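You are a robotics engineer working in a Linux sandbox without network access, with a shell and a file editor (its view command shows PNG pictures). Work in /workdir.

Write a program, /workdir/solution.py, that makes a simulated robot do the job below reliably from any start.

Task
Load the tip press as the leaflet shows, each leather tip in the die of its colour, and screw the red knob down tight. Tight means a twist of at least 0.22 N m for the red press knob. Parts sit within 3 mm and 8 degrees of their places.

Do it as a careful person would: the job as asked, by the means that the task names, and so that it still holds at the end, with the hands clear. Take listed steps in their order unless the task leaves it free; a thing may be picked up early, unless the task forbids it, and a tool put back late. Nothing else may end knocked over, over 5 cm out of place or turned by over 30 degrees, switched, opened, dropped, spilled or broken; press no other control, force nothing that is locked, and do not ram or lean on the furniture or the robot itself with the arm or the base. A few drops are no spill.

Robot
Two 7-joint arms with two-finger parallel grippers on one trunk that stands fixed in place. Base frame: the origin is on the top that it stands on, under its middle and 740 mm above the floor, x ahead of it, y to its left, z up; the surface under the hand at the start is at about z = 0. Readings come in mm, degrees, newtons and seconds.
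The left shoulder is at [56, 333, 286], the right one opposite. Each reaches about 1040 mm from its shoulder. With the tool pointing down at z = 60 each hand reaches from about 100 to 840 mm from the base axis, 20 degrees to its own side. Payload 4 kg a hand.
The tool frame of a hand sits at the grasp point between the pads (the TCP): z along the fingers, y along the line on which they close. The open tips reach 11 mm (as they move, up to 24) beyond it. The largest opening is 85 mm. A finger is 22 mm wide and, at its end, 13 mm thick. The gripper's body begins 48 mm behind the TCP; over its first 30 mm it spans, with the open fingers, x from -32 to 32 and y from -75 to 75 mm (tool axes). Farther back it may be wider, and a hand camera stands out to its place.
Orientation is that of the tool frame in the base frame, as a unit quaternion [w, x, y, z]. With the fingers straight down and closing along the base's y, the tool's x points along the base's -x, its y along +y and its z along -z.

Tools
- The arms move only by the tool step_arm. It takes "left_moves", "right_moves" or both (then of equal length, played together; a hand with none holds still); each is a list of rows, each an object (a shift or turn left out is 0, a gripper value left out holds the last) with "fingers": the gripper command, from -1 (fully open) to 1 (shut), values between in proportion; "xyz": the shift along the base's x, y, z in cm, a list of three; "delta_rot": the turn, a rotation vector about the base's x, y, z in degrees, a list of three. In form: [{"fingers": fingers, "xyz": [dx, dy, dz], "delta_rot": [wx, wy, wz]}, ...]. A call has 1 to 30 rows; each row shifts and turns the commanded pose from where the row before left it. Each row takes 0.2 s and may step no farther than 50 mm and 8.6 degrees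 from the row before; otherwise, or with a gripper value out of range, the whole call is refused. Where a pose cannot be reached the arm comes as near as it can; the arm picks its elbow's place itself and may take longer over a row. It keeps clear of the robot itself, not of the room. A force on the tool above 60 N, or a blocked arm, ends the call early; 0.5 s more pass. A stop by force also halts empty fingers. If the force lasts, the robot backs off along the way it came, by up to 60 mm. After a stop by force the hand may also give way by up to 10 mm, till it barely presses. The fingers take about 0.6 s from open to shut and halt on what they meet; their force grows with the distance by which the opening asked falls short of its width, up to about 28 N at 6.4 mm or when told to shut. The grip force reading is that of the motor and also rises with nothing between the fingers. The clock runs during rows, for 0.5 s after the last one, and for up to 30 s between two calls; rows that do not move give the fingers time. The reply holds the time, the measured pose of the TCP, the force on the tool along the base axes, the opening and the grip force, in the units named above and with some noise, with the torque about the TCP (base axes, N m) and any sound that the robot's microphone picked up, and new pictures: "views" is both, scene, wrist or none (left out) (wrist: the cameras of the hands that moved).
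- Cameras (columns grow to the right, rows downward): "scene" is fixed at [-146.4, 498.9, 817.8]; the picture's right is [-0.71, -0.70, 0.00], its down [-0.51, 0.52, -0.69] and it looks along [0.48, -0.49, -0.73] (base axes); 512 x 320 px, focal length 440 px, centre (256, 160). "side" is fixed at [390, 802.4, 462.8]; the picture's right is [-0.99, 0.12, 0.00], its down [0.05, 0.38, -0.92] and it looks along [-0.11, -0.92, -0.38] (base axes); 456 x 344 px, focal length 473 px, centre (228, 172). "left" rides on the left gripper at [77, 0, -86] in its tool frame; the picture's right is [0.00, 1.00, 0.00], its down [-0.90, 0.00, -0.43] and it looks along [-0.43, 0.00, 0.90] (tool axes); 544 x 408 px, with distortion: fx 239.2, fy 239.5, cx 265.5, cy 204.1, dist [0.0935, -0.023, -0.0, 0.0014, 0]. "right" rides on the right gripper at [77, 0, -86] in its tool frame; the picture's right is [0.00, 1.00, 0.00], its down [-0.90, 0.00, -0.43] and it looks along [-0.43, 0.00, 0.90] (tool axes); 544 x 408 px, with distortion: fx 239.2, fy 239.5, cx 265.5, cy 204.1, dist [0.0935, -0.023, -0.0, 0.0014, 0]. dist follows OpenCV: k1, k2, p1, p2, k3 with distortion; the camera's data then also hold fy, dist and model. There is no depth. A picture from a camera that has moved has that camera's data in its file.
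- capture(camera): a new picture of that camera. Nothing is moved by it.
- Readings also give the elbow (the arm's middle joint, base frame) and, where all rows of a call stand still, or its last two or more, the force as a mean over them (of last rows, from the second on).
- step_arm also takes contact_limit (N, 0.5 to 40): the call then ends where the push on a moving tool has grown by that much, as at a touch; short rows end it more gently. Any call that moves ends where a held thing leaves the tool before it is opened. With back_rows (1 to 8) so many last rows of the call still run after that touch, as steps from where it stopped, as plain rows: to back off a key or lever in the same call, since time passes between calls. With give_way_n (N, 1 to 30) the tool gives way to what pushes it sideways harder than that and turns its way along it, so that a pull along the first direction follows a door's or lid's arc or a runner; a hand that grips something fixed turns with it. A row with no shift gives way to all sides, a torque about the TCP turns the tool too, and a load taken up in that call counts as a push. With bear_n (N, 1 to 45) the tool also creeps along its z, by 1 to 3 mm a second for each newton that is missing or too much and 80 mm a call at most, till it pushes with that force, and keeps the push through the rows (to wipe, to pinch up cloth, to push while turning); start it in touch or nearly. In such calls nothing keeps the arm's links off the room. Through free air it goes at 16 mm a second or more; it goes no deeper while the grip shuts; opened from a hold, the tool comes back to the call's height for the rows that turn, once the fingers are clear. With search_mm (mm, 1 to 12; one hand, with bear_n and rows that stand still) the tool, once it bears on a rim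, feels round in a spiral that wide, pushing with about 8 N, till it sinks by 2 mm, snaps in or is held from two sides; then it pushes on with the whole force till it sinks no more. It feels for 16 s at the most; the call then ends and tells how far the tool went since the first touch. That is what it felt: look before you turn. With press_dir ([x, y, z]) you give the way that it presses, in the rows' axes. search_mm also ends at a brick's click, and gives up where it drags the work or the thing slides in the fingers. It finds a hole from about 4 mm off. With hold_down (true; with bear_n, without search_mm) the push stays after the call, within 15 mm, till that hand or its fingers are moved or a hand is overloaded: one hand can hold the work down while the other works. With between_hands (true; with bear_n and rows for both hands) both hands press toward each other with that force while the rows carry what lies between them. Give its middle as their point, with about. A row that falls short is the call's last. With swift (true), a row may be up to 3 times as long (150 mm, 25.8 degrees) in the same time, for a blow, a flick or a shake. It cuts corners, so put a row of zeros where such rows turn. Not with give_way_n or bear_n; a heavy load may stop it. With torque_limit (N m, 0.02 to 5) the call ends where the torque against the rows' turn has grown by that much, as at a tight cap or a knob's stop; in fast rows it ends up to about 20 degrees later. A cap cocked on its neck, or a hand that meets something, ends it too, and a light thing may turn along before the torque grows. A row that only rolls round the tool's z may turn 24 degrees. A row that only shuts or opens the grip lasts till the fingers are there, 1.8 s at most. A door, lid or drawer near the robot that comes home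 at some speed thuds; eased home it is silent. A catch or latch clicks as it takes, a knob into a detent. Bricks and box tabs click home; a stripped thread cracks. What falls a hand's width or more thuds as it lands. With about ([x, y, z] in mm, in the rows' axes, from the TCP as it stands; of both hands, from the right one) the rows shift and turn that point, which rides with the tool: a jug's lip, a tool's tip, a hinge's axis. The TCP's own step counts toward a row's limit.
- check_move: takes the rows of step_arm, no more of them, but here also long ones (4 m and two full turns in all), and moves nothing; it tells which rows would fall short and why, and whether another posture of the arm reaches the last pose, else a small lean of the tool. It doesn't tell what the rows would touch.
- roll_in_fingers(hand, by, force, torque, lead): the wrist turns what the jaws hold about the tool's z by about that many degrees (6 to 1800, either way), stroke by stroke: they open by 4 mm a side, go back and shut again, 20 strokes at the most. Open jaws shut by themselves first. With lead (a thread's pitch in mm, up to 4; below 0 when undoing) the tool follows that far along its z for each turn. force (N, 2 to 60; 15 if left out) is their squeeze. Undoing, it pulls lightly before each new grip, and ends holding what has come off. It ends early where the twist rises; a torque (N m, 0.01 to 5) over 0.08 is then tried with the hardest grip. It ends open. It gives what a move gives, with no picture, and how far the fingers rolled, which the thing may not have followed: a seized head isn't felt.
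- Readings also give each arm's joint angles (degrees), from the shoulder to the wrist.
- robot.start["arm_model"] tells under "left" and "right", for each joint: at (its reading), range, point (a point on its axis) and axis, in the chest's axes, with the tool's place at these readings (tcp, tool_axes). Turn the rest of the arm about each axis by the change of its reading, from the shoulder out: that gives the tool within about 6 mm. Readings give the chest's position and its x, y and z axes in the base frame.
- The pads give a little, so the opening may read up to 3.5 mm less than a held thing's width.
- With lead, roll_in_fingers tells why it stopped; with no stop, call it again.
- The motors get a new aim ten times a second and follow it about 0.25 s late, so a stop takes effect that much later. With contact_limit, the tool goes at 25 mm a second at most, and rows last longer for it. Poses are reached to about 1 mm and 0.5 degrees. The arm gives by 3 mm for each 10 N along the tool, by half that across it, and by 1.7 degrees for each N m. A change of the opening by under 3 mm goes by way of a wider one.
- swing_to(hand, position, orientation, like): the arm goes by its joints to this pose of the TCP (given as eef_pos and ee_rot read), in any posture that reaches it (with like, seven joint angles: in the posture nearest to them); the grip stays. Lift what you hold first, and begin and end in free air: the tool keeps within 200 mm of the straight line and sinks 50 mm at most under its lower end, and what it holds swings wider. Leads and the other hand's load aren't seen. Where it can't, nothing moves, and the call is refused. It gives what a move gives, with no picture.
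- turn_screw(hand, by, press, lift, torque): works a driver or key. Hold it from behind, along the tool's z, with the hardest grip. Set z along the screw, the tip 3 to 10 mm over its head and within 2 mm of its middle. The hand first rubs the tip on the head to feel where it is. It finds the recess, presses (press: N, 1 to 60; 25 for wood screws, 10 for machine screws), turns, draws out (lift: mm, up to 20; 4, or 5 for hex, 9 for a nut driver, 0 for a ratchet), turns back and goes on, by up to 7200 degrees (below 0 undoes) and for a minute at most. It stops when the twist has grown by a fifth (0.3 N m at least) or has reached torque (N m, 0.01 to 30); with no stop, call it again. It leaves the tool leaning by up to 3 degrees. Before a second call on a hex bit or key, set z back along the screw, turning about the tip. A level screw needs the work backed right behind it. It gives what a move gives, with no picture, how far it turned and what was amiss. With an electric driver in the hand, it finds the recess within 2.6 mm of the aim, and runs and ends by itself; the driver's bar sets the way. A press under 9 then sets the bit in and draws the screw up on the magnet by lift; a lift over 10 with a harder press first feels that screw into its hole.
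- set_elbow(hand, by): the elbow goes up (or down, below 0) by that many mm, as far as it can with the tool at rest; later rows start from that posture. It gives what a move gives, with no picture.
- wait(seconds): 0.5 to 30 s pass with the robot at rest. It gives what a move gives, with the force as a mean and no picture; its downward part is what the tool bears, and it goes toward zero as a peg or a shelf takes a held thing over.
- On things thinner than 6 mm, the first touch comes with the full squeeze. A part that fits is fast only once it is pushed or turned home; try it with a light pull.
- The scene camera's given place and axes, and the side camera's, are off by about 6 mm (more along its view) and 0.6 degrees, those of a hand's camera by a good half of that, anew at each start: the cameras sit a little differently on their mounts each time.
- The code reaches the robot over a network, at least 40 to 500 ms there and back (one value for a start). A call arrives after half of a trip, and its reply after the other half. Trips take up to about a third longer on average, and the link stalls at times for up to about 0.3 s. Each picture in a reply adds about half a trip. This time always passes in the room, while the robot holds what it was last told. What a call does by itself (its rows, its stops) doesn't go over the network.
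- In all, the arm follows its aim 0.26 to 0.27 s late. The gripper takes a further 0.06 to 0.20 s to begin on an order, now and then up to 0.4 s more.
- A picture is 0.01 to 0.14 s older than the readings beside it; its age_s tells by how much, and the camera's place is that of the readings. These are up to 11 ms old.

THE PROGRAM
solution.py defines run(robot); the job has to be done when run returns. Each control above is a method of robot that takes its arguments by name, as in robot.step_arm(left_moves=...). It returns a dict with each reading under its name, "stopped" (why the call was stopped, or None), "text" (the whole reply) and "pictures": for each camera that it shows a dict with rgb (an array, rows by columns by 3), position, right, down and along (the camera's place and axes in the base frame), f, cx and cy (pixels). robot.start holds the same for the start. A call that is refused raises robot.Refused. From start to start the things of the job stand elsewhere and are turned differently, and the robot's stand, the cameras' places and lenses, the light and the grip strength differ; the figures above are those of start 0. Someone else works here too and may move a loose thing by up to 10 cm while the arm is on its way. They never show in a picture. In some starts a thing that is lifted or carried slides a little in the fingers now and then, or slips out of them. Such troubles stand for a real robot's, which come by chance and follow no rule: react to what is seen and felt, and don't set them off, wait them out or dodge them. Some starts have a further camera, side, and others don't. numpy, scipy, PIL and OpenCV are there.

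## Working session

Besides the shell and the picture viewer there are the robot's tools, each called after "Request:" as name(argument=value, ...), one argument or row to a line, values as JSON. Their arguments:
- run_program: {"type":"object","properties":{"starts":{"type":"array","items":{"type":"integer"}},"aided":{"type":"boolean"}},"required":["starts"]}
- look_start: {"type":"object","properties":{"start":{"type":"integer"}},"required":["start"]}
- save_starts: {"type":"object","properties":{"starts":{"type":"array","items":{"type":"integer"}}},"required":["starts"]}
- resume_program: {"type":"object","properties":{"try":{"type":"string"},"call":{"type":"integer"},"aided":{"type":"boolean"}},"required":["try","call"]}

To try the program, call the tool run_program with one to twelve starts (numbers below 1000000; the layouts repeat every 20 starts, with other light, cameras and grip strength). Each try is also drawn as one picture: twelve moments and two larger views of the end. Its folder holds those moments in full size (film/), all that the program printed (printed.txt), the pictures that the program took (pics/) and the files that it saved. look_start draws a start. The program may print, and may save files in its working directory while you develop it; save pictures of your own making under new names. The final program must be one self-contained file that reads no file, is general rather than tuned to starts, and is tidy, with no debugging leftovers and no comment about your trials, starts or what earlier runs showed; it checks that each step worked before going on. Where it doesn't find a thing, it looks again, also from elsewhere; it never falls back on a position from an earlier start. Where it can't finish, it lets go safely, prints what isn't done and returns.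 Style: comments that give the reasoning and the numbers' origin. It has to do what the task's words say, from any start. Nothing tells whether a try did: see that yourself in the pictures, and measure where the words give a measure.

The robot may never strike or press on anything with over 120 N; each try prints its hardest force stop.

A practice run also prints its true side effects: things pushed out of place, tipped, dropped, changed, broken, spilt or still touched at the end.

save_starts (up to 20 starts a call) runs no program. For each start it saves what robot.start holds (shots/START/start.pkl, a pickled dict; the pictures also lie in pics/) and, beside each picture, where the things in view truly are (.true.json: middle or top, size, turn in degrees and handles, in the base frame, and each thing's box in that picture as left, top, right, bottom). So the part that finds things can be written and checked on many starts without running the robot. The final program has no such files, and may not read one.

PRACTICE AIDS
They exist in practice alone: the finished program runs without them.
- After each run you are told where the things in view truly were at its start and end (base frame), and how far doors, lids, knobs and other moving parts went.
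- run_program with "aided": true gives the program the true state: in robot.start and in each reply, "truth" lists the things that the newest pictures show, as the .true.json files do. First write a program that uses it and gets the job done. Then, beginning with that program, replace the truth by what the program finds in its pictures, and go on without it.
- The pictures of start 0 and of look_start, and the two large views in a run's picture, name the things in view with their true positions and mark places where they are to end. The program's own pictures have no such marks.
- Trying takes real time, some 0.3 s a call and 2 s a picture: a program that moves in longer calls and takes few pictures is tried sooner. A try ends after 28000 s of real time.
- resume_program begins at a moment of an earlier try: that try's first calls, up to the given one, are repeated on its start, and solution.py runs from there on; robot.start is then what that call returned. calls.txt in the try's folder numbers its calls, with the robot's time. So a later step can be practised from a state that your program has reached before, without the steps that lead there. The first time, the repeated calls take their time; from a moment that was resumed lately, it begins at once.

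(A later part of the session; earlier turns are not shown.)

```bash
cd /workdir && cat src/55_grasp.py; cat dev/log_tail.py dev/trace_tail.py; cat dev/show.py
```

```text
# ---------------------------------------------------------------------------------------------
# Planning: how to grip a part and where to let it go
# ---------------------------------------------------------------------------------------------

APPROACH = 45.0  # the hand stops this far short of a part or a mouth to look
SPARE = 14.0  # the fingers open this much wider than the part on the way in, and half of it to let go
FLOOR = 3.0  # they stay this far off the ground
YAWS = np.arange(0.0, 360, 15)
# Where on the pad the middle of a grip may lie: across it (the pad is 22 mm wide) and back from its end.
ACROSS, BACK = (a.ravel() for a in np.meshgrid(np.arange(-10.0, 11), np.arange(-2.5, 10)))
# The best spot may be blocked by a neighbour, so each of these zones of the pad gets its chance.
ZONES = [across & back for across in (ACROSS < -6, abs(ACROSS) <= 6, ACROSS > 6) for back in (BACK < 1, BACK > 1)]


class Pinch:
    """A way to grip a shape: by the wall between two heights, or else by its two ends.

    To go to its seat, the fingers have to stay `clear` above the part's underside."""

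    def __init__(self, width, low, high, clear=None, ends=False):
        self.width, self.middle, self.clear = width, (low + high) / 2 * UP, clear
        if ends:
            self.touch = 4 * heading(np.arange(0, 360, 40.0))
            self.turns = np.concatenate([turn(np.outer(YAWS, UP)) @ turn(side * X) for side in (90, -90)])
        else:
            self.touch = np.outer(np.linspace(low, high, 17), UP) - self.middle
            self.turns = tool_axes(*(a.ravel() for a in np.meshgrid(YAWS, YAWS)))

    def fingers_over(self, shape, turns, down):
        """How far the finger tips stay above the part's lowest point, for each turn of the tool (in
        the part's frame) and each spot on the pad; down is given in the tool frame."""
        down = np.broadcast_to(down, (len(turns), 3))
        lowest = ((shape.points - self.middle) @ turns @ down[..., None]).max(1)
        corner = np.abs(down[:, :2]) @ [11, (self.width + SPARE) / 2 + 13]
        return lowest - (corner[:, None] - ACROSS * down[:, :1] + BACK * down[:, 2:])

    def looseness(self, turns):
        """A cost for how little of the part lies between the pads, for each turn and spot."""
        touch = (self.touch @ turns)[:, None]
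        share = np.mean((np.abs(touch[..., 0] + ACROSS[:, None]) <= 11) & (touch[..., 2] <= BACK[:, None]), -1)
        return np.where(share > 0.4, 3 * (1 - share) + (ACROSS / 7) ** 2 + np.abs(BACK - 7) / 30, np.inf)


# A tip's 8 mm are shared out: the pads ride off it with under 3 mm, and over 2 mm must go into the die.
PINCHES = {TIP: [Pinch(14, 0, 8, clear=3.4), Pinch(8, 0, 8, ends=True)],
           PLUNGER: [Pinch(19, 17.5, 28, clear=12), Pinch(14, 0, 9), Pinch(28, 0, 28, ends=True)],
           PLATE: [Pinch(25.6, 6.7, 20, clear=9.5), Pinch(78, 0, 6.7)],
           KNOB: [Pinch(38, 9, 21, clear=7)]}


class Grasp:
    """An arm, the part as it is to lie in the tool frame, its width between the fingers, their
    opening on the way in, and the lean for setting it aside."""

    def __init__(self, arm, held, width, opening, lean):
        self.arm, self.held, self.width, self.opening, self.lean = arm, held, width, opening, lean
        self.cost = np.inf

    def pose(self, part):
        axes = part.axes @ self.held.axes.T
        return part.place - axes @ self.held.place, axes


def seat_pose(base, seat, held, yaw, offset):
    """The tool pose (or poses, for many yaws) that holds the part upright on the base, with its
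    underside that far from the seat's mouth (in the base's frame)."""
    closing = unit(Y - held.axis[1] * held.axis)
    axes = base.axes @ turn(np.multiply.outer(yaw, UP)) @ np.array([np.cross(closing, held.axis), closing, held.axis])
    return base.world(seat.mouth + offset) - axes @ held.place, axes


def tilt_cost(shape, tilt):
    """How bad it is to let a part go at this tilt: it rights itself while its middle is well over its
    foot, lies down gently near 90 degrees, stays overturned near 180, and topples in between."""
    tilt = np.minimum(tilt, 180 - tilt) if shape is TIP else tilt  # both faces of a tip are alike
    steady = min(48, 0.8 * np.degrees(np.arctan2(shape.pieces[0].outer, shape.middle[2])))
    return np.interp(tilt, [0, steady, steady + 10, 70, 80, 100, 110, 170, 180], [0, 3.5, 12, 12, 9, 9, 12, 16, 14])


class GraspPlanner(Planner):
    def seat_costs(self, arm, seat, held, width):
        """How awkward it is to seat the held part, for each of the YAWS."""
        base = self.scene.base
        places, axes = seat_pose(base, seat, held, YAWS, (FLOOR - seat.depth) * UP)
        cost = self.costs(arm, places, axes, min(85, width + SPARE / 2), 2.0, (APPROACH + seat.depth) * base.axis)
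        if seat.mouth[:2].any():  # the stud should not hide the die from the camera
            stud, mouth = Thing(Shape(9, Tube(12, DIE_TOP + 10, STUD_TOP)), base.place, base.axes), base.world(seat.mouth)
            cost += [2 * stud.hides(mouth[None], eye)[0] for eye in places + axes @ CAMERA_PLACE]
        return cost

    def grips(self, part, pinch, to_seat):
        """The grips of one kind with the tool at most 55 degrees off the vertical, each with the
        best spots on the pad and lean for letting go, as (cost, held part, lean)."""
        turns = pinch.turns[(part.axes @ pinch.turns)[:, 2, 2] < -np.cos(np.radians(55))]
        upright = turns[:, 2]  # the part's axis in the tool frame
        cost = pinch.looseness(turns)
        cost[pinch.fingers_over(part.shape, turns, -(part.axes @ turns)[:, 2]) < FLOOR] = np.inf
        if part.shape is KNOB:  # by two flats rather than by two corners
            cost += np.sin(4 * np.arctan2(turns[:, :1, 1], turns[:, 1:2, 1])) ** 2
        leans = np.arange(-45.0, 46, 15)
        if to_seat:
            cost[pinch.fingers_over(part.shape, turns, -upright) < pinch.clear] = np.inf
            costs = (cost + angle_between(upright, -UP)[:, None] / 12)[:, None]
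        else:
            costs = np.stack([cost + tilt_cost(part.shape, angle_between(upright, -down))[:, None] + abs(lean) / 60
                              + np.maximum(0, FLOOR - pinch.fingers_over(part.shape, turns, down)) / 3
                              for lean, down in zip(leans, -tool_axes(0 * leans, leans)[:, 2])], 1)
        grips = []
        for (turned, cost), zone in itertools.product(zip(turns, costs), ZONES):
            lean, spot = np.unravel_index(np.argmin(np.where(zone, cost, np.inf)), cost.shape)
            middle = np.array([ACROSS[spot], 0, finger_reach(pinch.width) - BACK[spot]])
            if zone[spot] and np.isfinite(cost[lean, spot]):
                grips.append((cost[lean, spot], Thing(part.shape, middle - pinch.middle @ turned, turned.T, part.name), leans[lean]))
        return grips

    def grasp(self, arms, part, seat=None, snug=False):
        """The best grasp that takes the part to the seat or, with none, sets it aside more upright.

        A snug one makes do with margins no larger than the errors, for a part that is hemmed in."""
        spare, gap = (6.0, 0.5) if snug else (SPARE, 2.0)
        best, least = None, np.inf
        for pinch in PINCHES[part.shape][:1 if seat else None]:
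            grips = sorted(self.grips(part, pinch, seat), key=lambda grip: grip[0])
            opening = min(85, pinch.width + spare)
            seating = {}
            for first, arm in itertools.product(range(0, len(grips), 24), arms):
                # A pose near the ground adds 1 at the least, so later grips cannot do better.
                if grips[first][0] + 1 > least:
                    break
                costs, helds, leans = zip(*grips[first:first + 24])
                grasps = [Grasp(arm, held, pinch.width, opening, lean) for held, lean in zip(helds, leans)]
                places, axes = map(np.array, zip(*(grasp.pose(part) for grasp in grasps)))
                # The fingers reach farther as they shut.
                places += axes[:, :, 2] * (finger_reach(pinch.width) - finger_reach(opening))
                costs = np.add(costs, self.costs(arm, places, axes, opening, gap, APPROACH * UP))
                for grasp, cost, eye in zip(grasps, costs, places + APPROACH * UP + axes @ CAMERA_PLACE):
                    if cost < least:  # the trunk's bracket should not hide the part from the last look
                        cost += 2 * self.scene.stand.hides(part.middle[None], eye, 6)[0]
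                    if seat and cost < least:
                        key = (arm, *np.round([*grasp.held.axis, *grasp.held.place], 1))
                        if key not in seating:
                            seating[key] = self.seat_costs(arm, seat, grasp.held, pinch.width).min()
                        cost += seating[key] / 2
                    if cost < least:
                        best, least, grasp.cost = grasp, cost, cost
        return best

    def free_pose(self, arms, arm, lean):
        """A pose that sets the held part on level ground, where either hand can take it again."""
        spots = table_grid(30.0, (285, 0), (165, 300)).reshape(-1, 3)
        around = spots[:, None] + 45 * heading(np.arange(0, 360, 30.0))
        height = self.scene.ground(around)[0]
        spots[:, 2] = height[:, 0]
        room = np.min([thing.distance(spots) - 40 * (thing.shape in (LEAFLET, STAND)) for thing in self.scene.things(self.scene.board)], 0)
        from_shoulder = np.minimum(*(length(spots[:, :2] - [56, side * 333]) for side in (1, -1)))
        cost = (np.maximum(0, 80 - room) / 8 + 3 * (np.ptp(height, axis=1) > 0.5) + np.maximum(0, 290 - from_shoulder) / 20
                + length(spots - arm.place)[:] / 300)
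        best = np.argsort(cost)[:12]
        axes = np.tile(tool_axes(YAWS, lean + 0 * YAWS), (len(best), 1, 1))
        part, pads = arm.held.world(arm.held.shape.points), gripper_pieces(arm.opening)[0]
        lift = max(-(part @ axes[0, 2]).min(), FLOOR - (pads @ axes[0, 2]).min())
        places = np.repeat(spots[best], len(YAWS), 0) - (axes @ arm.held.middle) * [1, 1, 0] + lift * UP
        costs = np.repeat(cost[best], len(YAWS)) + self.costs(arm, places, axes, min(85, arm.opening + SPARE), 2.0, APPROACH * UP)
        tops = axes @ arm.held.axis
        if 45 < angle_between(tops[0], UP) < 150:
            # It will lie on its side. To stand it up, a hand must then lean over its top end.
            yaws = np.degrees(np.arctan2(tops[:, 1], tops[:, 0]))
            over = np.repeat(spots[best], len(YAWS), 0) + 25 * heading(yaws) + 35 * UP
            costs += np.min([self.costs(hand, over, tool_axes(yaws + flip, lean + 0 * yaws), 35, 2.0, APPROACH * UP)
                             for hand in arms for flip, lean in ((0, 45), (180, -45))], 0).clip(0, 9)
        if not np.isfinite(costs.min()):
            raise Setback(f"there is no room to set the {arm.held.name} down")
        return places[np.argmin(costs)], axes[np.argmin(costs)]



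# ---- dev only
import pickle, time, traceback
np.set_printoptions(precision=1, suppress=True, linewidth=200)
LOG = []
class Proxy:
    def __init__(s, robot):
        s.r = robot; s.start = robot.start; s.Refused = robot.Refused
        LOG.append(('start', {}, s.pack(robot.start)))
    def pack(s, r):
        r = dict(r)
        if r.get('pictures'):
            r['pictures'] = {k: {**p, 'rgb': cv2.imencode('.png', p['rgb'])[1]} for k, p in r['pictures'].items()}
        return r
    def __getattr__(s, name):
        def call(**k):
            try: r = getattr(s.r, name)(**k)
            except s.Refused as e:
                LOG.append((name, k, {'refused': str(e)})); raise
            LOG.append((name, k, s.pack(r))); return r
        return call
def note(tag, **k): LOG.append(('note', {'tag': tag, **k}, {}))
def logged(fn, robot):
    try: fn(Proxy(robot))
    except Exception: print(traceback.format_exc()[-1500:])
    finally: pickle.dump(LOG, open('log.pkl', 'wb'))

# ---- dev tracing
VERBOSE = 1
def _wrap(cls, name, after):
    fn = getattr(cls, name)
    def w(*a, **k):
        r = fn(*a, **k); after(r, *a, **k); return r
    setattr(cls, name, w)
def _tp(t): return (t.name, t.place.copy(), t.axes.copy(), t.support)
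def say(*a):
    note('say', text=' '.join(map(str, a)))
    if VERBOSE: print(*a)
def quiet(*a): note('say', text=' '.join(map(str, a)))
_wrap(Job, 'survey', lambda r, J: (note('survey', mounts=[(a.mount.error.copy(), a.mount.grey, a.mount.wood) for a in J.arms], things=[_tp(t) for t in J.scene.things()]),
    quiet('survey base', J.scene.base.middle, round(J.scene.base.support, 2), [p.name for p in J.scene.loose])))
_wrap(Job, 'locate', lambda r, J, n: quiet('located', n, r.middle, 'tilt', round(angle_between(r.axis, UP)), round(r.support, 2)))
_wrap(Job, 'pick', lambda r, J, p, g: quiet('picked', g.arm.side, 'held', g.held.place, 'lam', round(angle_between(g.held.axis, -UP)), 'w', g.arm.opening, 'sup', round(p.support, 2)))
_mh = Job.measure_held
def mh(J, arm, view):
    before = _tp(arm.held); r = _mh(J, arm, view)
    note('held', before=before, after=_tp(arm.held), base=_tp(J.scene.base), filled=len(J.scene.filled))
    quiet('  held shift', arm.held.place - before[1], 'turn', turn_vector(arm.held.axes @ before[2].T), round(r.support, 2)); return r
Job.measure_held = mh
_fb = Job.follow_base
def fb(J, views, others=()):
    b = J.scene.base.copy(); _fb(J, views, others); c = J.scene.base.copy(); rate(c, views, [*J.scene.things(J.scene.base), *others])
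    quiet('  base shift', c.place - b.place, round(turn_vector(c.axes @ b.axes.T)[2], 2), round(c.support, 2))
Job.follow_base = fb
_CUR = {}
_ins = Job.insert
def ins(J, arm, seat):
    _CUR.update(J=J, seat=seat); return _ins(J, arm, seat)
Job.insert = ins
_rw = Arm.rows
def rw(arm, rows, **o):
    r = _rw(arm, rows, **o)
    if r and 'passed' in r: say('HARD', r[:120])
    if 'bear_n' in o and arm.held:
        b = _CUR['J'].scene.base; at = b.local(arm.holding().place) - _CUR['seat'].mouth; T = b.axes.T @ arm.axes * [1, 1, -1]
        note('feel', at=at @ T, F=arm.read('mean force') @ b.axes @ T, name=_CUR['seat'].name, side=arm.side)
        quiet('  feel (tool xy)', at @ T, 'F', arm.read('mean force') @ b.axes @ T, r or '')
    return r
Arm.rows = rw
_wrap(Job, 'seated', lambda r, J, s: (note('seated', seat=J.seats.index(s), base=_tp(J.scene.base), result=r), quiet('seated', s.name, r, 't', J.arms[0].readings['t'])))
_wrap(Job, 'set_aside', lambda r, J, a, l: say('set aside', J.scene.loose[0].name, J.scene.loose[0].middle, 'lean', l, 'tilt', round(angle_between(J.scene.loose[0].axis, UP))))
_wrap(Job, 'measure_knob', lambda r, J, v: quiet('knob rise', round(r[1], 1), round(r[0].support, 2)))
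_run, _print = run, print
def print(*a):
    if str(a[0]).startswith(('Setback', 'Not', 'Done', 'The hands')): note('say', text='!! ' + str(a[0]))
    _print(*a)
def run(robot): logged(_run, robot)
import sys,pickle
L=pickle.load(open(f'/workdir/runs/{sys.argv[1]}/log.pkl','rb')); i=0
for n,k,r in L:
    if n=='note':
        if k['tag']=='say': print(i,k['text'])
    elif n!='start': i+=1
```

```bash
cd /workdir && cat src/20_view.py
```

```text
# ---------------------------------------------------------------------------------------------
# Pictures, and fitting shapes to them
# ---------------------------------------------------------------------------------------------

CAMERA_PLACE = np.array([77.0, 0.0, -86.0])  # in the tool frame; for planning, as pictures bring their own


class Mount:
    """What is learnt about one hand camera."""

    def __init__(self):
        self.error = np.zeros(6)  # how far it sits off its given place: shift and turn in its own axes
        self.grey = self.wood = np.zeros(3)  # how paper and the table look to it

    def balance(self, views):
        """In views of the whole table, the coolest twentieth is paper or steel, the warmest third wood."""
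        colours = np.concatenate([view.colours[view.free > 0][::7] for view in views]) * [0, 1, 1]
        warmth = colours.sum(1)
        self.grey = np.median(colours[warmth <= np.percentile(warmth, 5)], 0)
        self.wood = np.median(colours[warmth >= np.percentile(warmth, 65)], 0) - self.grey


def sample(image, pixels):
    """The image's values at pixel positions (an array of any shape, with u and v last)."""
    flat = pixels.reshape(-1, 2).astype(np.float32)
    padded = np.resize(flat, (len(flat) // 1024 + 1, 1024, 2))
    values = cv2.remap(image, padded, None, cv2.INTER_LINEAR, borderMode=cv2.BORDER_REPLICATE)
    return values.reshape((-1,) + image.shape[2:])[:len(flat)].reshape(pixels.shape[:-1] + image.shape[2:])


class View:
    """One picture of a hand camera."""

    def __init__(self, picture, mount, tool_place, tool_axes, opening):
        self.picture, self.mount, self.tool_axes = picture, mount, tool_axes
        self.given_place = np.array(picture["position"], float)
        self.given_axes = Rotation.from_matrix(np.c_[picture["right"], picture["down"], picture["along"]]).as_matrix()
        self.focal = np.array([picture["f"], picture.get("fy", picture["f"])])
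        self.correct()
        rgb = picture["rgb"].astype(np.float32)
        # For edges: brightness and two colour differences, as shares of the typical brightness.
        # Colour counts more, because shadows and wood grain show mostly in brightness.
        mix = np.float32([[1 / 3, 1 / 3, 1 / 3], [1.2, -1.2, 0], [0.5, 0.5, -1]])
        self.tones = rgb @ mix.T / max(40.0, float(np.median(rgb[:len(rgb) // 2])))
        # For colours: ln G, ln R/G and ln G/B; the last two hardly depend on the light's strength.
        self.colours = np.log(rgb + 8) @ np.float32([[0, 1, 0], [1, -1, 0], [0, 1, -1]]).T
        # 1 where the picture shows the room, 0 on its border and on the camera's own gripper.
        self.free = np.pad(np.ones(np.subtract(rgb.shape[:2], 6), np.float32), 3)
        for piece in gripper_pieces(opening):
            self.blank(piece @ tool_axes.T + tool_place)
        self.free = cv2.erode(self.free, np.ones((5, 5), np.uint8))

    def blank(self, points):
        """Leave out what lies behind a convex cloud of points."""
        cv2.fillConvexPoly(self.free, cv2.convexHull(np.round(self.project(points)).astype(np.int32)), 0)

    def correct(self):
        """Take up what is known by now about the camera's mount."""
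        self.eye = self.given_place + self.given_axes @ self.mount.error[:3]
        self.axes = self.given_axes @ turn(self.mount.error[3:])

    def project(self, points):
        local = (points - self.eye) @ self.axes
        depth = np.maximum(local[..., 2], 1.0)
        # The lens formula holds only a little beyond the picture's corners (radius 1.35).
        radius = np.hypot(local[..., 0], local[..., 1]) / depth
        x, y = (local[..., i] / depth / np.maximum(1, radius / 1.7) for i in (0, 1))
        k1, k2, p1, p2, k3 = self.picture.get("dist", np.zeros(5))
        r2 = x * x + y * y
        gain = 1 + r2 * (k1 + r2 * (k2 + r2 * k3))
        bent = np.stack([x * gain + 2 * p1 * x * y + p2 * (r2 + 2 * x * x),
                         y * gain + p1 * (r2 + 2 * y * y) + 2 * p2 * x * y], -1)
        return bent * self.focal + [self.picture["cx"], self.picture["cy"]]

    def shows(self, points, things=(), margin=-0.25):
        shown = sample(self.free, self.project(points)) > 0.99
        for thing in things:
            shown[shown] = ~thing.hides(points[shown], self.eye, margin)
        return shown

    def colours_at(self, points):
        return sample(self.colours, self.project(points)) - self.mount.grey


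CLEAR_EDGE = 0.10  # a step in tone across 1.5 px; wood grain stays under about 0.04


def match_edges(thing, view, others, reach):
    """Look across each visible edge of the thing, `reach` pixels each way, for the picture's edge.

    Gives the edge points, their normals in the picture, how far along these the picture's edge
    lies, how clear it is (0 to 1) and how many pixels of edge each point stands for."""
    points, steps = thing.edges(view.eye)
    shown = view.shows(points, [thing, *others])
    points, steps = points[shown], steps[shown]
    pixels = view.project(points)
    along = view.project(points + steps / 2) - view.project(points - steps / 2)
    tangents = unit(along)
    normals = tangents[:, ::-1] * [-1, 1]
    shifts = np.arange(-reach - 1.5, reach + 1.51, 0.25)
    across = pixels[:, None] + normals[:, None] * shifts[:, None]
    profile = sum(sample(view.tones, across + k * tangents[:, None]) for k in (-1, 0, 1)) / 3
    step, shifts = length(profile[:, 6:] - profile[:, :-6]), shifts[3:-3]
    # Beyond a clear step, more contrast counts little: a faint edge close by should win over a
    # strong one farther off.
    best = np.argmax(np.sqrt(step) * np.exp(-0.5 * (shifts / reach) ** 2), 1)
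    nearby = np.abs(shifts - shifts[best][:, None]) <= 1.25
    peak = np.max(step * nearby, 1, initial=0)
    weights = np.maximum(step - 0.7 * peak[:, None], 0) * nearby + 1e-9
    offsets = weights @ shifts / weights.sum(1)
    clear = np.clip((peak / CLEAR_EDGE - 0.3) / 0.7, 0, 1)
    return points, normals, offsets, clear, length(along)


def fit(things, views, slacks, reaches=(4, 3, 2, 1.5), others=(), frame=np.eye(3), calibrate=False):
    """Move the things till their edges lie on the pictures' edges (robust Gauss-Newton steps).

    A slack says how far a thing may plausibly shift and turn along the frame's axes. With
    calibrate, the cameras' mounts are fitted too. Each thing is then rated, see rate()."""
    mounts = list(dict.fromkeys(view.mount for view in views)) if calibrate else []
    # The mounts are said to be off by about 3 mm, more along their view, and 0.35 degrees.
    stiffness = 1 / np.concatenate([*slacks, *[[4, 4, 7, 0.5, 0.5, 0.5]] * len(mounts)]) ** 2
    moved = np.concatenate([np.zeros(6 * len(things)), *(mount.error for mount in mounts)])
    for reach in reaches:
        rows, offsets, weights = [], [], []
        for (i, thing), view in itertools.product(enumerate(things), views):
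            rest = [other for other in (*things, *others) if other is not thing]
            points, normals, offset, clear, span = match_edges(thing, view, rest, reach)
            local = (points - view.eye) @ view.axes
            # Pixels along the normal for each mm that a point moves, in the camera's axes.
            slope = np.c_[normals, -np.sum(normals * local[:, :2], 1) / local[:, 2]] * view.focal[0] / local[:, 2:]
            pull = slope @ view.axes.T
            row = np.zeros((len(points), len(moved)))
            row[:, 6 * i:6 * i + 6] = np.c_[pull @ frame, np.radians(np.cross(points - thing.middle, pull)) @ frame]
            if calibrate:
                j = 6 * (len(things) + mounts.index(view.mount))
                row[:, j:j + 6] = -np.c_[slope, np.radians(np.cross(local, slope))]
            rows.append(row)
            offsets.append(offset)
            weights.append(clear * np.minimum(span / 2, 1))
        rows, offsets, weights = np.vstack(rows), np.concatenate(offsets), np.concatenate(weights)
        step = np.zeros(len(moved))
        for _ in range(4):
            weighted = rows.T * weights / (1 + ((offsets - rows @ step) / (reach / 3)) ** 2)
            step = np.linalg.solve(weighted @ rows + np.diag(stiffness), weighted @ offsets - stiffness * moved)
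        moved += step
        for thing, change in zip(things, step.reshape(-1, 6)):
            middle = thing.middle + frame @ change[:3]
            thing.axes = turn(frame @ change[3:]) @ thing.axes
            thing.place = middle - thing.axes @ thing.shape.middle
        for mount, change in zip(mounts, step.reshape(-1, 6)[len(things):]):
            mount.error += change
        for view in views if calibrate else ():
            view.correct()
    for thing in things:
        rate(thing, views, [other for other in (*things, *others) if other is not thing], reaches[-1])


def rate(thing, views, others, reach=1.5):
    """Set seen (pixels of the thing's edges in view), support (the share of them that the pictures
    bear out) and evidence (pixels borne out, less the third that clutter would give as well)."""
    hits = seen = 0.0
    for view in views:
        _, _, offsets, clear, span = match_edges(thing, view, others, reach)
        hits += np.sum(span * clear * np.exp(-2 * (offsets / reach) ** 2))
        seen += np.sum(span)
    thing.seen, thing.support, thing.evidence = seen, hits / max(seen, 20), hits - seen / 3
```

```bash
cd /workdir && cat src/30_find.py
```

```text
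# ---------------------------------------------------------------------------------------------
# Finding things: colour in a top-down map proposes places, the edge fit decides
# ---------------------------------------------------------------------------------------------

TABLE = ((290, 0), (390, 560))  # the middle and half the size of the area that the arms can reach


def table_grid(step, around=TABLE[0], half=TABLE[1]):
    xs, ys = (np.arange(mid - span, mid + span, step, dtype=float) for mid, span in zip(around, half))
    return np.stack([*np.meshgrid(xs, ys, indexing="ij"), np.zeros((len(xs), len(ys)))], -1)


def shown_on(grid, view, things, margin):
    return view.shows(grid.reshape(-1, 3), things, margin).reshape(grid.shape[:2])


def wood_map(grid, views, things):
    """Redness and yellowness on the grid, and where any view shows it.

    Each camera is scaled so that paper and steel read 0 and the table's wood about 0.9; the pale
    board then reads about 0.4 in redness and 0.6 in yellowness, whatever the colour cast."""
    total, count = np.zeros(grid.shape[:2] + (2,)), np.zeros(grid.shape[:2])
    for view in views:
        shown = shown_on(grid, view, things, 4)
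        total[shown] += view.colours_at(grid[shown])[:, 1:] / np.maximum(view.mount.wood[1:], 0.1)
        count += shown
    mean = total / np.maximum(count, 1)[..., None]
    return mean[..., 0], mean[..., 1], count > 0


def stencil_matches(feature, grid, inside, around, yaws, count):
    """The best places and turns for a patch that is low in the feature, with a high rim around."""
    step = grid[1, 0, 0] - grid[0, 0, 0]
    found = []
    for yaw in yaws:
        n = int(length(around.corners[:, :2]).max() / step) + 1
        points = table_grid(step, (step / 2, step / 2), [(n + 0.5) * step] * 2) @ turn(yaw * UP)
        patch = inside.distance(points) < 0
        rim = (around.distance(points) < 0) & ~patch
        score = cv2.filter2D(feature.astype(np.float32), -1, np.float32(rim / rim.sum() - patch / patch.sum()),
                             borderType=cv2.BORDER_CONSTANT)
        found += [(score[cell], grid[cell], yaw) for cell in peaks(score, int(30 / step), count)]
    best = []
    for _, place, yaw in sorted(found, key=lambda match: -match[0]):
        if len(best) < count and all(length(place - other) > 30 for other, _ in best):
            best.append((place * [1, 1, 0], yaw))
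    return best


def peaks(score, radius, count, least=-np.inf):
    tops = (score >= cv2.dilate(score, np.ones((2 * radius + 1,) * 2, np.uint8))) & (score > least)
    cells = np.argwhere(tops)
    return [tuple(cell) for cell in cells[np.argsort(-score[tops])[:count]]]


def rectangle(x, y, x_from=None):
    return Block((-x if x_from is None else x_from, -y, -1), (x, y, 1))


def best_views(point, views, things, count):
    """The nearest views that show a point."""
    showing = [view for view in views if view.shows(point[None], things)[0]]
    return sorted(showing, key=lambda view: length(view.eye - point))[:count]


def best_fit(guesses, views, slack, others, reaches=(5, 3.5, 2.5, 1.5)):
    for guess in guesses:
        fit([guess], views, [slack], reaches, others)
    return max(guesses, key=lambda guess: guess.evidence)


def colours_of(points, views, things):
    return np.vstack([view.colours_at(points[view.shows(points, things)]) for view in views])


def colour_name(colours):
    """Red, blue, black or brown, whichever most of the colours look like."""
    _, red, yellow = np.median(colours, 0) if len(colours) else np.zeros(3)
    # Black reads about (0.04, 0.01), blue (-0.34, -0.26), brown (0.33, 0.39) and red (0.7, 0.05).
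    if red - yellow > 0.25 and red > 0.3:
        return "red"
    if red + yellow < -0.25:
        return "blue"
    return "black" if red + yellow < 0.35 else "brown"


def part_name(part, views, others):
    """What the part is called, or None if its colour does not go with its shape."""
    colours = colours_of(part.middle + 0.6 * (part.world(part.shape.points) - part.middle), views, others)
    around = colours_of(part.middle + heading(np.arange(0, 360, 10.0)) * (part.shape.size + 12), views, others)
    if not len(colours) or not len(around):
        return None
    colour = colour_name(colours)
    if part.shape is TIP:
        # Black leather is half as bright as the wood around it or less; print on paper is not.
        pale = colour == "black" and np.percentile(colours[:, 0], 70) > np.percentile(around[:, 0], 60) - 0.25
        return f"{colour} tip" if colour in TIP_COLOURS and not pale else None
    if part.shape is KNOB:
        return "knob" if colour == "red" else None
    if colour in ("red", "blue"):
        return None
    # Steel mirrors what is around it. Brass glares in part, but the rest is yellower than 0.3,
    # while the board's paper label stays near 0.2.
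    return "plate" if part.shape is PLATE else "plunger" if np.percentile(colours[:, 2], 85) > 0.27 else None


FLAT = [20, 20, 0.1, 0.05, 0.05, 10]  # the slack of a thing that can only slide on the table
LOOSE = [10, 10, 4, 6, 6, 20]  # and of one that may lean on an edge
WIDE = (10, 8, 6, 5, 4, 4)  # pixels to search while the cameras' mounts may still be unknown
SUPPORTED = 0.45  # true fits have 0.55 to 0.9 of their edges borne out, false ones mostly under 0.4
EVIDENT = 35.0  # a tip in two views has 50 px of evidence or more, a fleck of shadow rarely 30
TIP_COLOURS = ("blue", "brown", "black")


class Seat:
    """Where a part belongs, in the base's frame; the mouth that leads there is at a given height,
    and the fingers can take the part `depth` into it."""

    def __init__(self, name, shape, place, mouth, depth):
        self.name, self.shape, self.place, self.depth = name, shape, place, depth
        self.mouth = place * [1, 1, 0] + mouth * UP

    def part(self, base):
        return Thing(self.shape, base.world(self.place), base.axes, self.name)


class Scene:
    """What is known of the things on the table."""

    def __init__(self):
        self.stand = Thing(STAND, [0, 0, 0])
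        self.leaflet = self.board = self.base = None
        self.loose = []  # parts that lie about
        self.filled = []  # seats that have their part

    def fixtures(self):
        return [thing for thing in (self.stand, self.leaflet, self.board, self.base) if thing]

    def fitted(self):
        return [seat.part(self.base) for seat in self.filled]

    def things(self, but=None):
        return [thing for thing in (*self.fixtures(), *self.loose, *self.fitted()) if thing is not but]

    def ground(self, points, with_base=True):
        """The height of what a part would rest on at these places, and which thing that is."""
        height, kind = np.zeros(points.shape[:-1]), np.zeros(points.shape[:-1], int)
        for i, thing in enumerate([self.board, self.base][:1 + with_base], 1):
            if thing:
                block = thing.shape.pieces[0]
                top = (thing.world(block.high * UP) - points * [1, 1, 0]) @ thing.axis / thing.axis[2]
                over = np.all(np.abs(thing.local(points * [1, 1, 0] + top[..., None] * UP)[..., :2]) < block.high[:2], -1)
                height, kind = np.where(over, top, height), np.where(over, i, kind)
        return height, kind

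    def resting(self, shape, place, tilt, yaw):
        """The shape with its middle over the place, tilted toward the yaw, let down on the ground."""
        thing = Thing.around(shape, place * [1, 1, 0], turn(yaw * UP) @ turn(tilt * Y))
        thing.place[2] += self.ground(place, shape is not BASE)[0] - thing.world(shape.points)[:, 2].min()
        return thing

    def find_fixtures(self, views):
        """Find the leaflet, the board and the base; what is not found keeps its last known pose."""
        grid = table_grid(3.0) + 8 * UP
        _, yellow, shown = wood_map(grid, views, [self.stand])
        matches = stencil_matches(np.clip((yellow - 0.35) / 0.2, -1, 1) * shown, grid, rectangle(24, 210, 0),
                                  rectangle(24, 240, -21), range(-60, 61, 3), 2)
        guesses = [Thing(LEAFLET, place + LEAFLET_FOOT * UP, turn(yaw * UP) @ turn(LEAFLET_LEAN * Y)) for place, yaw in matches]
        self.leaflet = self.trusted(best_fit(guesses, views, FLAT, [self.stand], WIDE), "leaflet") or self.leaflet

        others = [thing for thing in (self.stand, self.leaflet) if thing]
        red, yellow, shown = wood_map(grid, views, others)
        wood = np.clip((yellow - 0.35) / 0.2, -1, 1) * shown
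        matches = stencil_matches(np.clip((red - 0.6) / 0.2, -1, 1) * (wood > 0), grid, rectangle(200, 95),
                                  rectangle(221, 116), range(0, 180, 3), 2)
        guesses = [Thing(BOARD, place, turn(yaw * UP)) for place, yaw in matches]
        self.board = self.trusted(best_fit(guesses, views, FLAT, others, WIDE), "board") or self.board

        # Only the dies tell the base from itself turned by half a turn, so both are tried.
        matches = stencil_matches(wood, grid, rectangle(70, 52), rectangle(85, 67), range(0, 180, 5), 2)
        guesses = [self.resting(BASE, place, 0, yaw + flip) for place, yaw in matches for flip in (0, 180)]
        self.base = self.trusted(best_fit(guesses, views, LOOSE, others, WIDE), "base") or self.base

    @staticmethod
    def trusted(thing, name):
        thing.name = name
        return thing if thing.support > SUPPORTED else None

    def seats(self, views):
        """The seats in the leaflet's order, with the dies' colours as the views show them."""
        rims = [self.base.world(die + DIE_TOP * UP + 10 * heading(np.arange(0, 360, 15.0))) for die in DIES]
        colours = [colour_name(colours_of(rim, views, [self.base])) for rim in rims]
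        if sorted(colours) != sorted(TIP_COLOURS):
            raise Setback(f"the dies look {', '.join(colours)}")
        # The parts stack up from the base's top. A tip goes 4 mm into its die before the fingers meet
        # the rim, a plunger 6 mm; the knob slides 6.5 mm down the stud before its thread begins.
        heights = BASE_TOP + np.cumsum([0, TIP.height, PLUNGER.height, PLATE.height])
        return [*(Seat(f"{colour} tip", TIP, die + heights[0] * UP, DIE_TOP, 4.0) for colour, die in zip(colours, DIES)),
                *(Seat("plunger", PLUNGER, die + heights[1] * UP, DIE_TOP, 6.0) for die in DIES),
                Seat("plate", PLATE, heights[2] * UP, STUD_TOP, STUD_TOP - heights[2]),
                Seat("knob", KNOB, heights[3] * UP, STUD_TOP, 6.5)]

    def oddness(self, grid, views, things):
        """How far the colour 4 mm over the ground stands out from the ground's own, nearby.

        A point inside a part looks odd from every side; glare, shadows' edges and things at other
        heights do not, so the lower quartile over the views is taken."""
        height, kind = self.ground(grid)
        grid = grid + (height[..., None] + 4) * UP
        step = grid[1, 0, 0] - grid[0, 0, 0]
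        maps = []
        for view in views:
            shown = shown_on(grid, view, [thing for thing in things if thing is not self.board], 1.5)
            colours = np.zeros(grid.shape, np.float32)
            colours[shown] = view.colours_at(grid[shown]) * [0.3, 1, 1]
            odd = np.full(shown.shape, np.inf, np.float32)
            for ground in np.unique(kind[shown]):
                weight = np.float32(shown & (kind == ground))
                for _ in range(2):
                    share = cv2.blur(weight, (int(50 / step),) * 2)
                    apart = length(colours - cv2.blur(colours * weight[..., None], (int(50 / step),) * 2) / (share[..., None] + 1e-6))
                    weight = np.float32(shown & (kind == ground)) / (1 + (apart / 0.06) ** 2)
                near = cv2.dilate(np.uint8(kind == ground), np.ones((int(10 / step) | 1,) * 2, np.uint8)) > 0
                odd = np.where(near, np.minimum(odd, apart), odd)
            maps.append(np.where(shown, np.minimum(odd, 0.3), np.inf))
        maps = np.sort(maps, 0)
        count = np.isfinite(maps).sum(0)
        odd = np.take_along_axis(maps, (count // 4)[None], 0)[0]
        return cv2.GaussianBlur(np.float32(np.where(count > 0, odd, 0)), (0, 0), 3.5 / step), grid

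    def guesses(self, shape, place):
        """The ways that a part can rest on level ground: upright, overturned and on its side."""
        # A plunger's head lifts that end by 8 degrees; a knob's corners repeat every 45 degrees.
        tilts = {TIP: [(0, [0]), (90, range(0, 180, 30))],
                 PLUNGER: [(0, [0]), (180, [0]), (82, range(0, 360, 20))],
                 KNOB: [(0, [0, 15, 30]), (180, [0, 15, 30]), (90, range(0, 360, 45))],
                 PLATE: [(0, [0]), (180, [0])]}[shape]
        guesses = [self.resting(shape, place, tilt, yaw) for tilt, yaws in tilts for yaw in yaws]
        # Next to an edge, it may be on either side of it.
        steps = self.ground(place + 9 * heading(np.arange(0, 360, 45.0)))[0] - self.ground(place)[0]
        step = steps[np.argmax(np.abs(steps))]
        return guesses + [Thing(shape, guess.place + step * UP, guess.axes) for guess in guesses if abs(step) > 3]

    def identify(self, shapes, place, views, others):
        """The part of these shapes that best explains the pictures at a place, if any does."""
        views = best_views(place, views, others, 4)
        if not views:
            return None
        others = [thing for thing in others if thing.distance(place) < 120 and thing is not self.board]
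        # The place is good to about 7 mm, so that is how far the search for edges reaches at first.
        reach = np.clip(7 * views[0].focal[0] / length(views[0].eye - place), 5, 9)
        reaches = (reach, 0.7 * reach, 3, 1.5)
        guesses = [guess for shape in shapes for guess in self.guesses(shape, place)]
        part = best_fit(guesses, views, FLAT, others, reaches)
        if part.evidence < EVIDENT / 3:
            return None
        # A fit can catch on a shadow's edge, so the best and the upright guess start again from all round.
        starts = dict.fromkeys([part, next(guess for guess in guesses if guess.shape is shapes[-1])])
        guesses = [Thing(start.shape, start.place + 4.5 * heading(yaw), start.axes) for start in starts for yaw in range(0, 360, 60)]
        part = best_fit([part, *guesses], views, FLAT, others, (4, 3, 2, 1.5))
        # It may also lean on an edge, but has to fit clearly better so: shadows feign tilts.
        tilt = {PLATE: 10, KNOB: 25}.get(part.shape)
        leaning = [part.copy()] + [self.resting(part.shape, place, tilt, yaw) for yaw in range(0, 360, 50) if tilt]
        leaning = best_fit(leaning, views, LOOSE, others, (*reaches[:3], 2, 1.5, 1.5))
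        rim = part.middle + heading(np.arange(0, 360, 30.0)) * (part.shape.size + 3)
        uneven = self.ground(rim)[1].any() and np.ptp(self.ground(rim)[0]) > 0.5
        points = leaning.world(leaning.shape.points)
        sunk = np.percentile(self.ground(points)[0] - points[:, 2], 90) > 2
        if leaning.support > part.support + (0.05 if uneven else 0.2) and not sunk:
            part = leaning
        part.name = part_name(part, views, others)
        return part if part.name and part.support > SUPPORTED and part.evidence > EVIDENT else None

    def find_plate(self, views, area, known):
        """The plate is a grey disc on wood."""
        grid = table_grid(3.0, *area) + 10 * UP
        _, yellow, shown = wood_map(grid, views, [thing for thing in known if thing is not self.board])
        matches = stencil_matches(np.clip((yellow - 0.35) / 0.2, -1, 1) * shown, grid, Tube(39, -1, 1), rectangle(48, 48), [0], 3)
        found = [self.identify([PLATE], place + 25 * UP, views, known) for place, _ in matches]
        return sorted(filter(None, found), key=lambda part: -part.evidence)[:1]

    def odd_spots(self, views, area, known):
        """The middles of compact odd patches, the most striking first; the ground's edges give streaks."""
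        odd, grid = self.oddness(table_grid(2.0, *area), views, known)
        across = np.round(13 * heading(np.arange(0, 180, 15))[:, :2]).astype(int)  # 26 mm: past any small part's rim
        streak = np.max([np.minimum(np.roll(odd, cells, (0, 1)), np.roll(odd, -cells, (0, 1))) for cells in across], 0)
        spots = []
        for cell in peaks(odd - streak, 5, 24, least=0.06):  # the faintest part, a brown tip, has 0.09
            patches = cv2.connectedComponents(np.uint8((odd > 0.55 * odd[cell]) & (length(grid - grid[cell]) < 32)))[1]
            patch = grid[patches == patches[cell]]
            spots += [patch.mean(0)] + [grid[cell]] * int(length(patch.mean(0) - grid[cell]) > 8)
        return spots

    def find_wedged(self, views, near):
        """Add the tips that have fallen on the mouth of a die near a place, and stick there aslant or on edge."""
        for mouth in self.base.world(DIES + DIE_TOP * UP):
            known = self.things(self.board)
            if length((mouth - near)[:2]) < 35 and all(part.distance(mouth) > 3 for part in (*self.loose, *self.fitted())):
                guesses = [Thing.around(TIP, mouth + rise * UP, turn(yaw * UP) @ turn(tilt * Y))
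                           for tilt, rise in ((25, 4), (55, 2), (90, 1)) for yaw in range(0, 180 if tilt == 90 else 360, 20)]
                part = best_fit(guesses, views, [2, 2, 1, 10, 10, 10], known, (4, 3, 2, 1.5))
                part.name = part_name(part, views, known)
                if part.name and part.support > SUPPORTED + 0.1 and part.evidence > EVIDENT:
                    self.loose.append(part)

    def find_wedged(self, views, near):
        """Add the tips that have fallen on the mouth of a die near a place, and stick there aslant or on edge."""
        for foot, mouth in zip(self.base.world(DIES), self.base.world(DIES + DIE_TOP * UP)):
            known, die = self.things(self.board), Thing(DIE, foot, self.base.axes)
            if length((mouth - near)[:2]) > 35 or any(part.distance(mouth) < 3 for part in (*self.loose, *self.fitted())):
                continue
            fit([die], views, [[1, 1, 1, 0.1, 0.1, 0.1]], (2, 1.5))
            bare = die.evidence
            guesses = [Thing.around(TIP, die.world((DIE_TOP + rise) * UP), turn(yaw * UP) @ turn(tilt * Y))
                       for tilt, rise in ((25, 4), (55, 2), (90, 1)) for yaw in range(0, 180 if tilt == 90 else 360, 20)]
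            for guess in guesses:
                fit([guess], views, [[1.5, 1.5, 0.5, 5, 5, 10]], (3, 2, 1.5), known)
                # The die's own rings would do for a tip's edges, so what the tip covers of them is taken off.
                rate(die, views, [guess])
                guess.evidence += die.evidence - bare
            part = max(guesses, key=lambda guess: guess.evidence)
            part.name = part_name(part, views, known)
            if part.name and part.support > SUPPORTED and part.evidence > EVIDENT:
                self.loose.append(part)

    def has_room(self, part, things):
        return all(thing.distance(part.middle) > 2 for thing in things if thing is not self.board)

    def find_parts(self, views, area=TABLE):
        """Bring what is known of the loose parts in an area up to date."""
        fixed = [*self.fixtures(), *self.fitted()]

        def inside(place, margin):
            return np.all(np.abs(place[:2] - area[0]) < np.subtract(area[1], margin))

        old = [part for part in self.loose if inside(part.middle, part.shape.size + 10)]
        outside = [part for part in self.loose if part not in old]
        found = []
        if not any(part.shape is PLATE and inside(part.middle, -50) for part in outside):
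            found = self.find_plate(views, area, fixed + outside)
        for place in self.odd_spots(views, area, fixed + outside + found):
            known = fixed + outside + found
            if inside(place, 10) and all(part.distance(place) > 8 for part in outside + found):
                red = colour_name(colours_of(place[None], views, fixed)) == "red"
                part = self.identify([KNOB] if red else [TIP, PLUNGER], place, views, known)
                if part and self.has_room(part, known):
                    found.append(part)
        self.loose = found + outside
        # A part known before is forgotten only where the views show well that it is gone.
        for part in old:
            rate(part, views, fixed + found, 2.5)
            if all(new.distance(part.middle) > 6 for new in found) and self.has_room(part, fixed) and (part.seen < 60 or part.support > 0.35):
                self.loose.append(part)
```

Request:
run_program(
  starts=[160,163,165],
  aided=true,
)

```text
start 160: the program ran to its end; ended at 1385 s after 589 calls; force stops 0; side effects: none; picture: runs/028_start160/film.png
truly, at the start (base frame, mm): tip press base middle [308.0, -32.0, 52.0], turned -93.0 degrees; blue leather tip middle [385.0, -78.0, 13.0], turned 60.0 degrees; brass plunger middle [406.0, 209.0, 14.0], turned 76.0 degrees; brown leather tip middle [256.0, 237.0, 4.0], turned 10.0 degrees; brass plunger middle [313.0, 223.0, 14.0], turned 146.0 degrees; black leather tip middle [222.0, -3.0, 13.0], turned 27.0 degrees; brass plunger middle [149.0, 96.0, 14.0], turned 22.0 degrees; pressure plate middle [338.0, -271.0, 15.0], turned 108.0 degrees; red press knob middle [245.0, -203.0, 20.0], turned -36.0 degrees; tip press board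 middle [313.0, -33.0, 5.0], turned -93.0 degrees; tip press leaflet middle [582.0, 73.0, 133.0], turned -90.0 degrees
truly, at the end (base frame, mm): tip press base middle [308.0, -32.0, 52.0], turned -93.0 degrees; blue leather tip middle [296.0, -8.0, 29.0], turned 115.0 degrees; brass plunger middle [406.0, 209.0, 14.0], turned 76.0 degrees; brown leather tip middle [336.0, -33.0, 29.0], turned 17.0 degrees; brass plunger middle [313.0, 223.0, 14.0], turned 146.0 degrees; black leather tip middle [293.0, -56.0, 29.0], turned 62.0 degrees; brass plunger middle [149.0, 96.0, 14.0], turned 22.0 degrees; pressure plate middle [338.0, -271.0, 15.0], turned 108.0 degrees; red press knob middle [245.0, -203.0, 20.0], turned -36.0 degrees; tip press board middle [313.0, -33.0, 5.0], turned -93.0 degrees; tip press leaflet middle [582.0, 73.0, 133.0], turned -90.0 degrees
Setback: the right hand did not get to [301.  -8. 112.]: stopped in row 15 (right hand): the held thing left the tool; the commanded pose is now the measured one.
SABOTAGE blue tip rim over black tip [ 30.  -16.   35.2]
Setback: sabotage.
clear_mouth brown tip False
clear_mouth blue tip False
set aside blue tip [360.5 119.8  17.3] lean 0 tilt 90
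clear_mouth black tip True
Setback: the blue tip has left the fingers.
set aside blue tip [299.8 119.9  15.8] lean 45.0 tilt 135
SABOTAGE black tip rim over blue tip [-18.9 -16.6  41.9]
Setback: sabotage.
clear_mouth brown tip False
set aside black tip [360.5 119.4  14.7] lean 0 tilt 90
clear_mouth blue tip True
set aside black tip [360.  120.2  16.8] lean 45.0 tilt 45
recovered from all

start 163: the program ran to its end; ended at 2599 s after 984 calls; force stops 0; side effects: none; picture: runs/028_start163/film.png
truly, at the start (base frame, mm): tip press base middle [263.0, -10.0, 52.0], turned -90.0 degrees; blue leather tip middle [300.0, 224.0, 4.0], turned 133.0 degrees; brass plunger middle [351.0, -69.0, 23.0], turned 119.0 degrees; brown leather tip middle [204.0, -245.0, 4.0], turned 125.0 degrees; brass plunger middle [127.0, 70.0, 14.0], turned 174.0 degrees; black leather tip middle [300.0, 99.0, 13.0], turned 47.0 degrees; brass plunger middle [397.0, 194.0, 14.0], turned 175.0 degrees; pressure plate middle [103.0, -61.0, 10.0], turned -3.0 degrees; red press knob middle [180.0, 123.0, 20.0], turned 55.0 degrees; tip press leaflet middle [520.0, -58.0, 133.0], turned -82.0 degrees; tip press board middle [268.0, -10.0, 5.0], turned -90.0 degrees
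truly, at the end (base frame, mm): tip press base middle [264.0, -10.0, 52.0], turned -90.0 degrees; blue leather tip middle [300.0, 224.0, 4.0], turned 133.0 degrees; brass plunger middle [352.0, -69.0, 23.0], turned 119.0 degrees; brass plunger middle [127.0, 70.0, 14.0], turned 174.0 degrees; black leather tip middle [301.0, 99.0, 13.0], turned 47.0 degrees; brass plunger middle [397.0, 194.0, 14.0], turned 175.0 degrees; pressure plate middle [103.0, -61.0, 10.0], turned -3.0 degrees; red press knob middle [181.0, 123.0, 20.0], turned 55.0 degrees
SABOTAGE brown tip rim over blue tip [-24.8  -9.6  41.5]
Setback: sabotage.
clear_mouth brown tip False
clear_mouth blue tip False
clear_mouth black tip False
Setback: no brown tip can be found that a hand could take.
clear_mouth brown tip False
clear_mouth blue tip False
clear_mouth black tip False
Setback: no brown tip can be found that a hand could take.
clear_mouth brown tip False
clear_mouth blue tip False
clear_mouth black tip False
Setback: no brown tip can be found that a hand could take.
Not done: brown tip, blue tip, black tip, plunger, plunger, plunger, plate, knob still to be put in, and the knob is not tight.

start 165: the program ran to its end; ended at 1292 s after 544 calls; force stops 0; side effects: none; picture: runs/028_start165/film.png
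truly, at the start (base frame, mm): tip press base middle [179.0, 190.0, 47.0], turned -87.0 degrees; blue leather tip middle [276.0, 177.0, 4.0], turned -100.0 degrees; brass plunger middle [213.0, 2.0, 23.0], turned -79.0 degrees; brown leather tip middle [193.0, -163.0, 13.0], turned -66.0 degrees; brass plunger middle [54.0, -89.0, 14.0], turned 169.0 degrees; black leather tip middle [299.0, 114.0, 13.0], turned -22.0 degrees; brass plunger middle [209.0, -112.0, 23.0], turned -79.0 degrees; pressure plate middle [81.0, -224.0, 10.0], turned -104.0 degrees; red press knob middle [75.0, 99.0, 11.0], turned 122.0 degrees; tip press leaflet middle [469.0, -33.0, 133.0], turned -92.0 degrees; tip press board middle [230.0, -73.0, 5.0], turned -93.0 degrees
truly, at the end (base frame, mm): tip press base middle [178.0, 191.0, 47.0], turned -87.0 degrees; blue leather tip middle [163.0, 213.0, 27.0], turned -25.0 degrees; brass plunger middle [213.0, 2.0, 23.0], turned -79.0 degrees; brown leather tip middle [206.0, 191.0, 25.0], turned -68.0 degrees; brass plunger middle [54.0, -89.0, 14.0], turned 169.0 degrees; black leather tip middle [166.0, 165.0, 27.0], turned -77.0 degrees; brass plunger middle [209.0, -112.0, 23.0], turned -79.0 degrees; pressure plate middle [81.0, -224.0, 10.0], turned -104.0 degrees; red press knob middle [75.0, 99.0, 11.0], turned 122.0 degrees; tip press board middle [230.0, -73.0, 5.0], turned -93.0 degrees; tip press leaflet middle [469.0, -33.0, 133.0], turned -92.0 degrees
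Setback: the left hand did not get to [167. 219. 107.]: no way there is free.
set aside brown tip [269.4 -62.   12.9] lean -15 tilt 0
Setback: the fingers shut to 0.0 mm, not on a brown tip.
SABOTAGE blue tip rim over blue tip [-26.7  -8.7  40.2]
Setback: sabotage.
clear_mouth brown tip False
clear_mouth blue tip False
clear_mouth black tip False
Setback: the blue tip has fallen into its seat.
SABOTAGE black tip rim over brown tip [-2.2 34.2 35.6]
Setback: sabotage.
set aside black tip [269.8  59.5  14.5] lean 0 tilt 90
clear_mouth brown tip True
set aside black tip [270.3  61.1  17.1] lean 45.0 tilt 135
recovered from all
```

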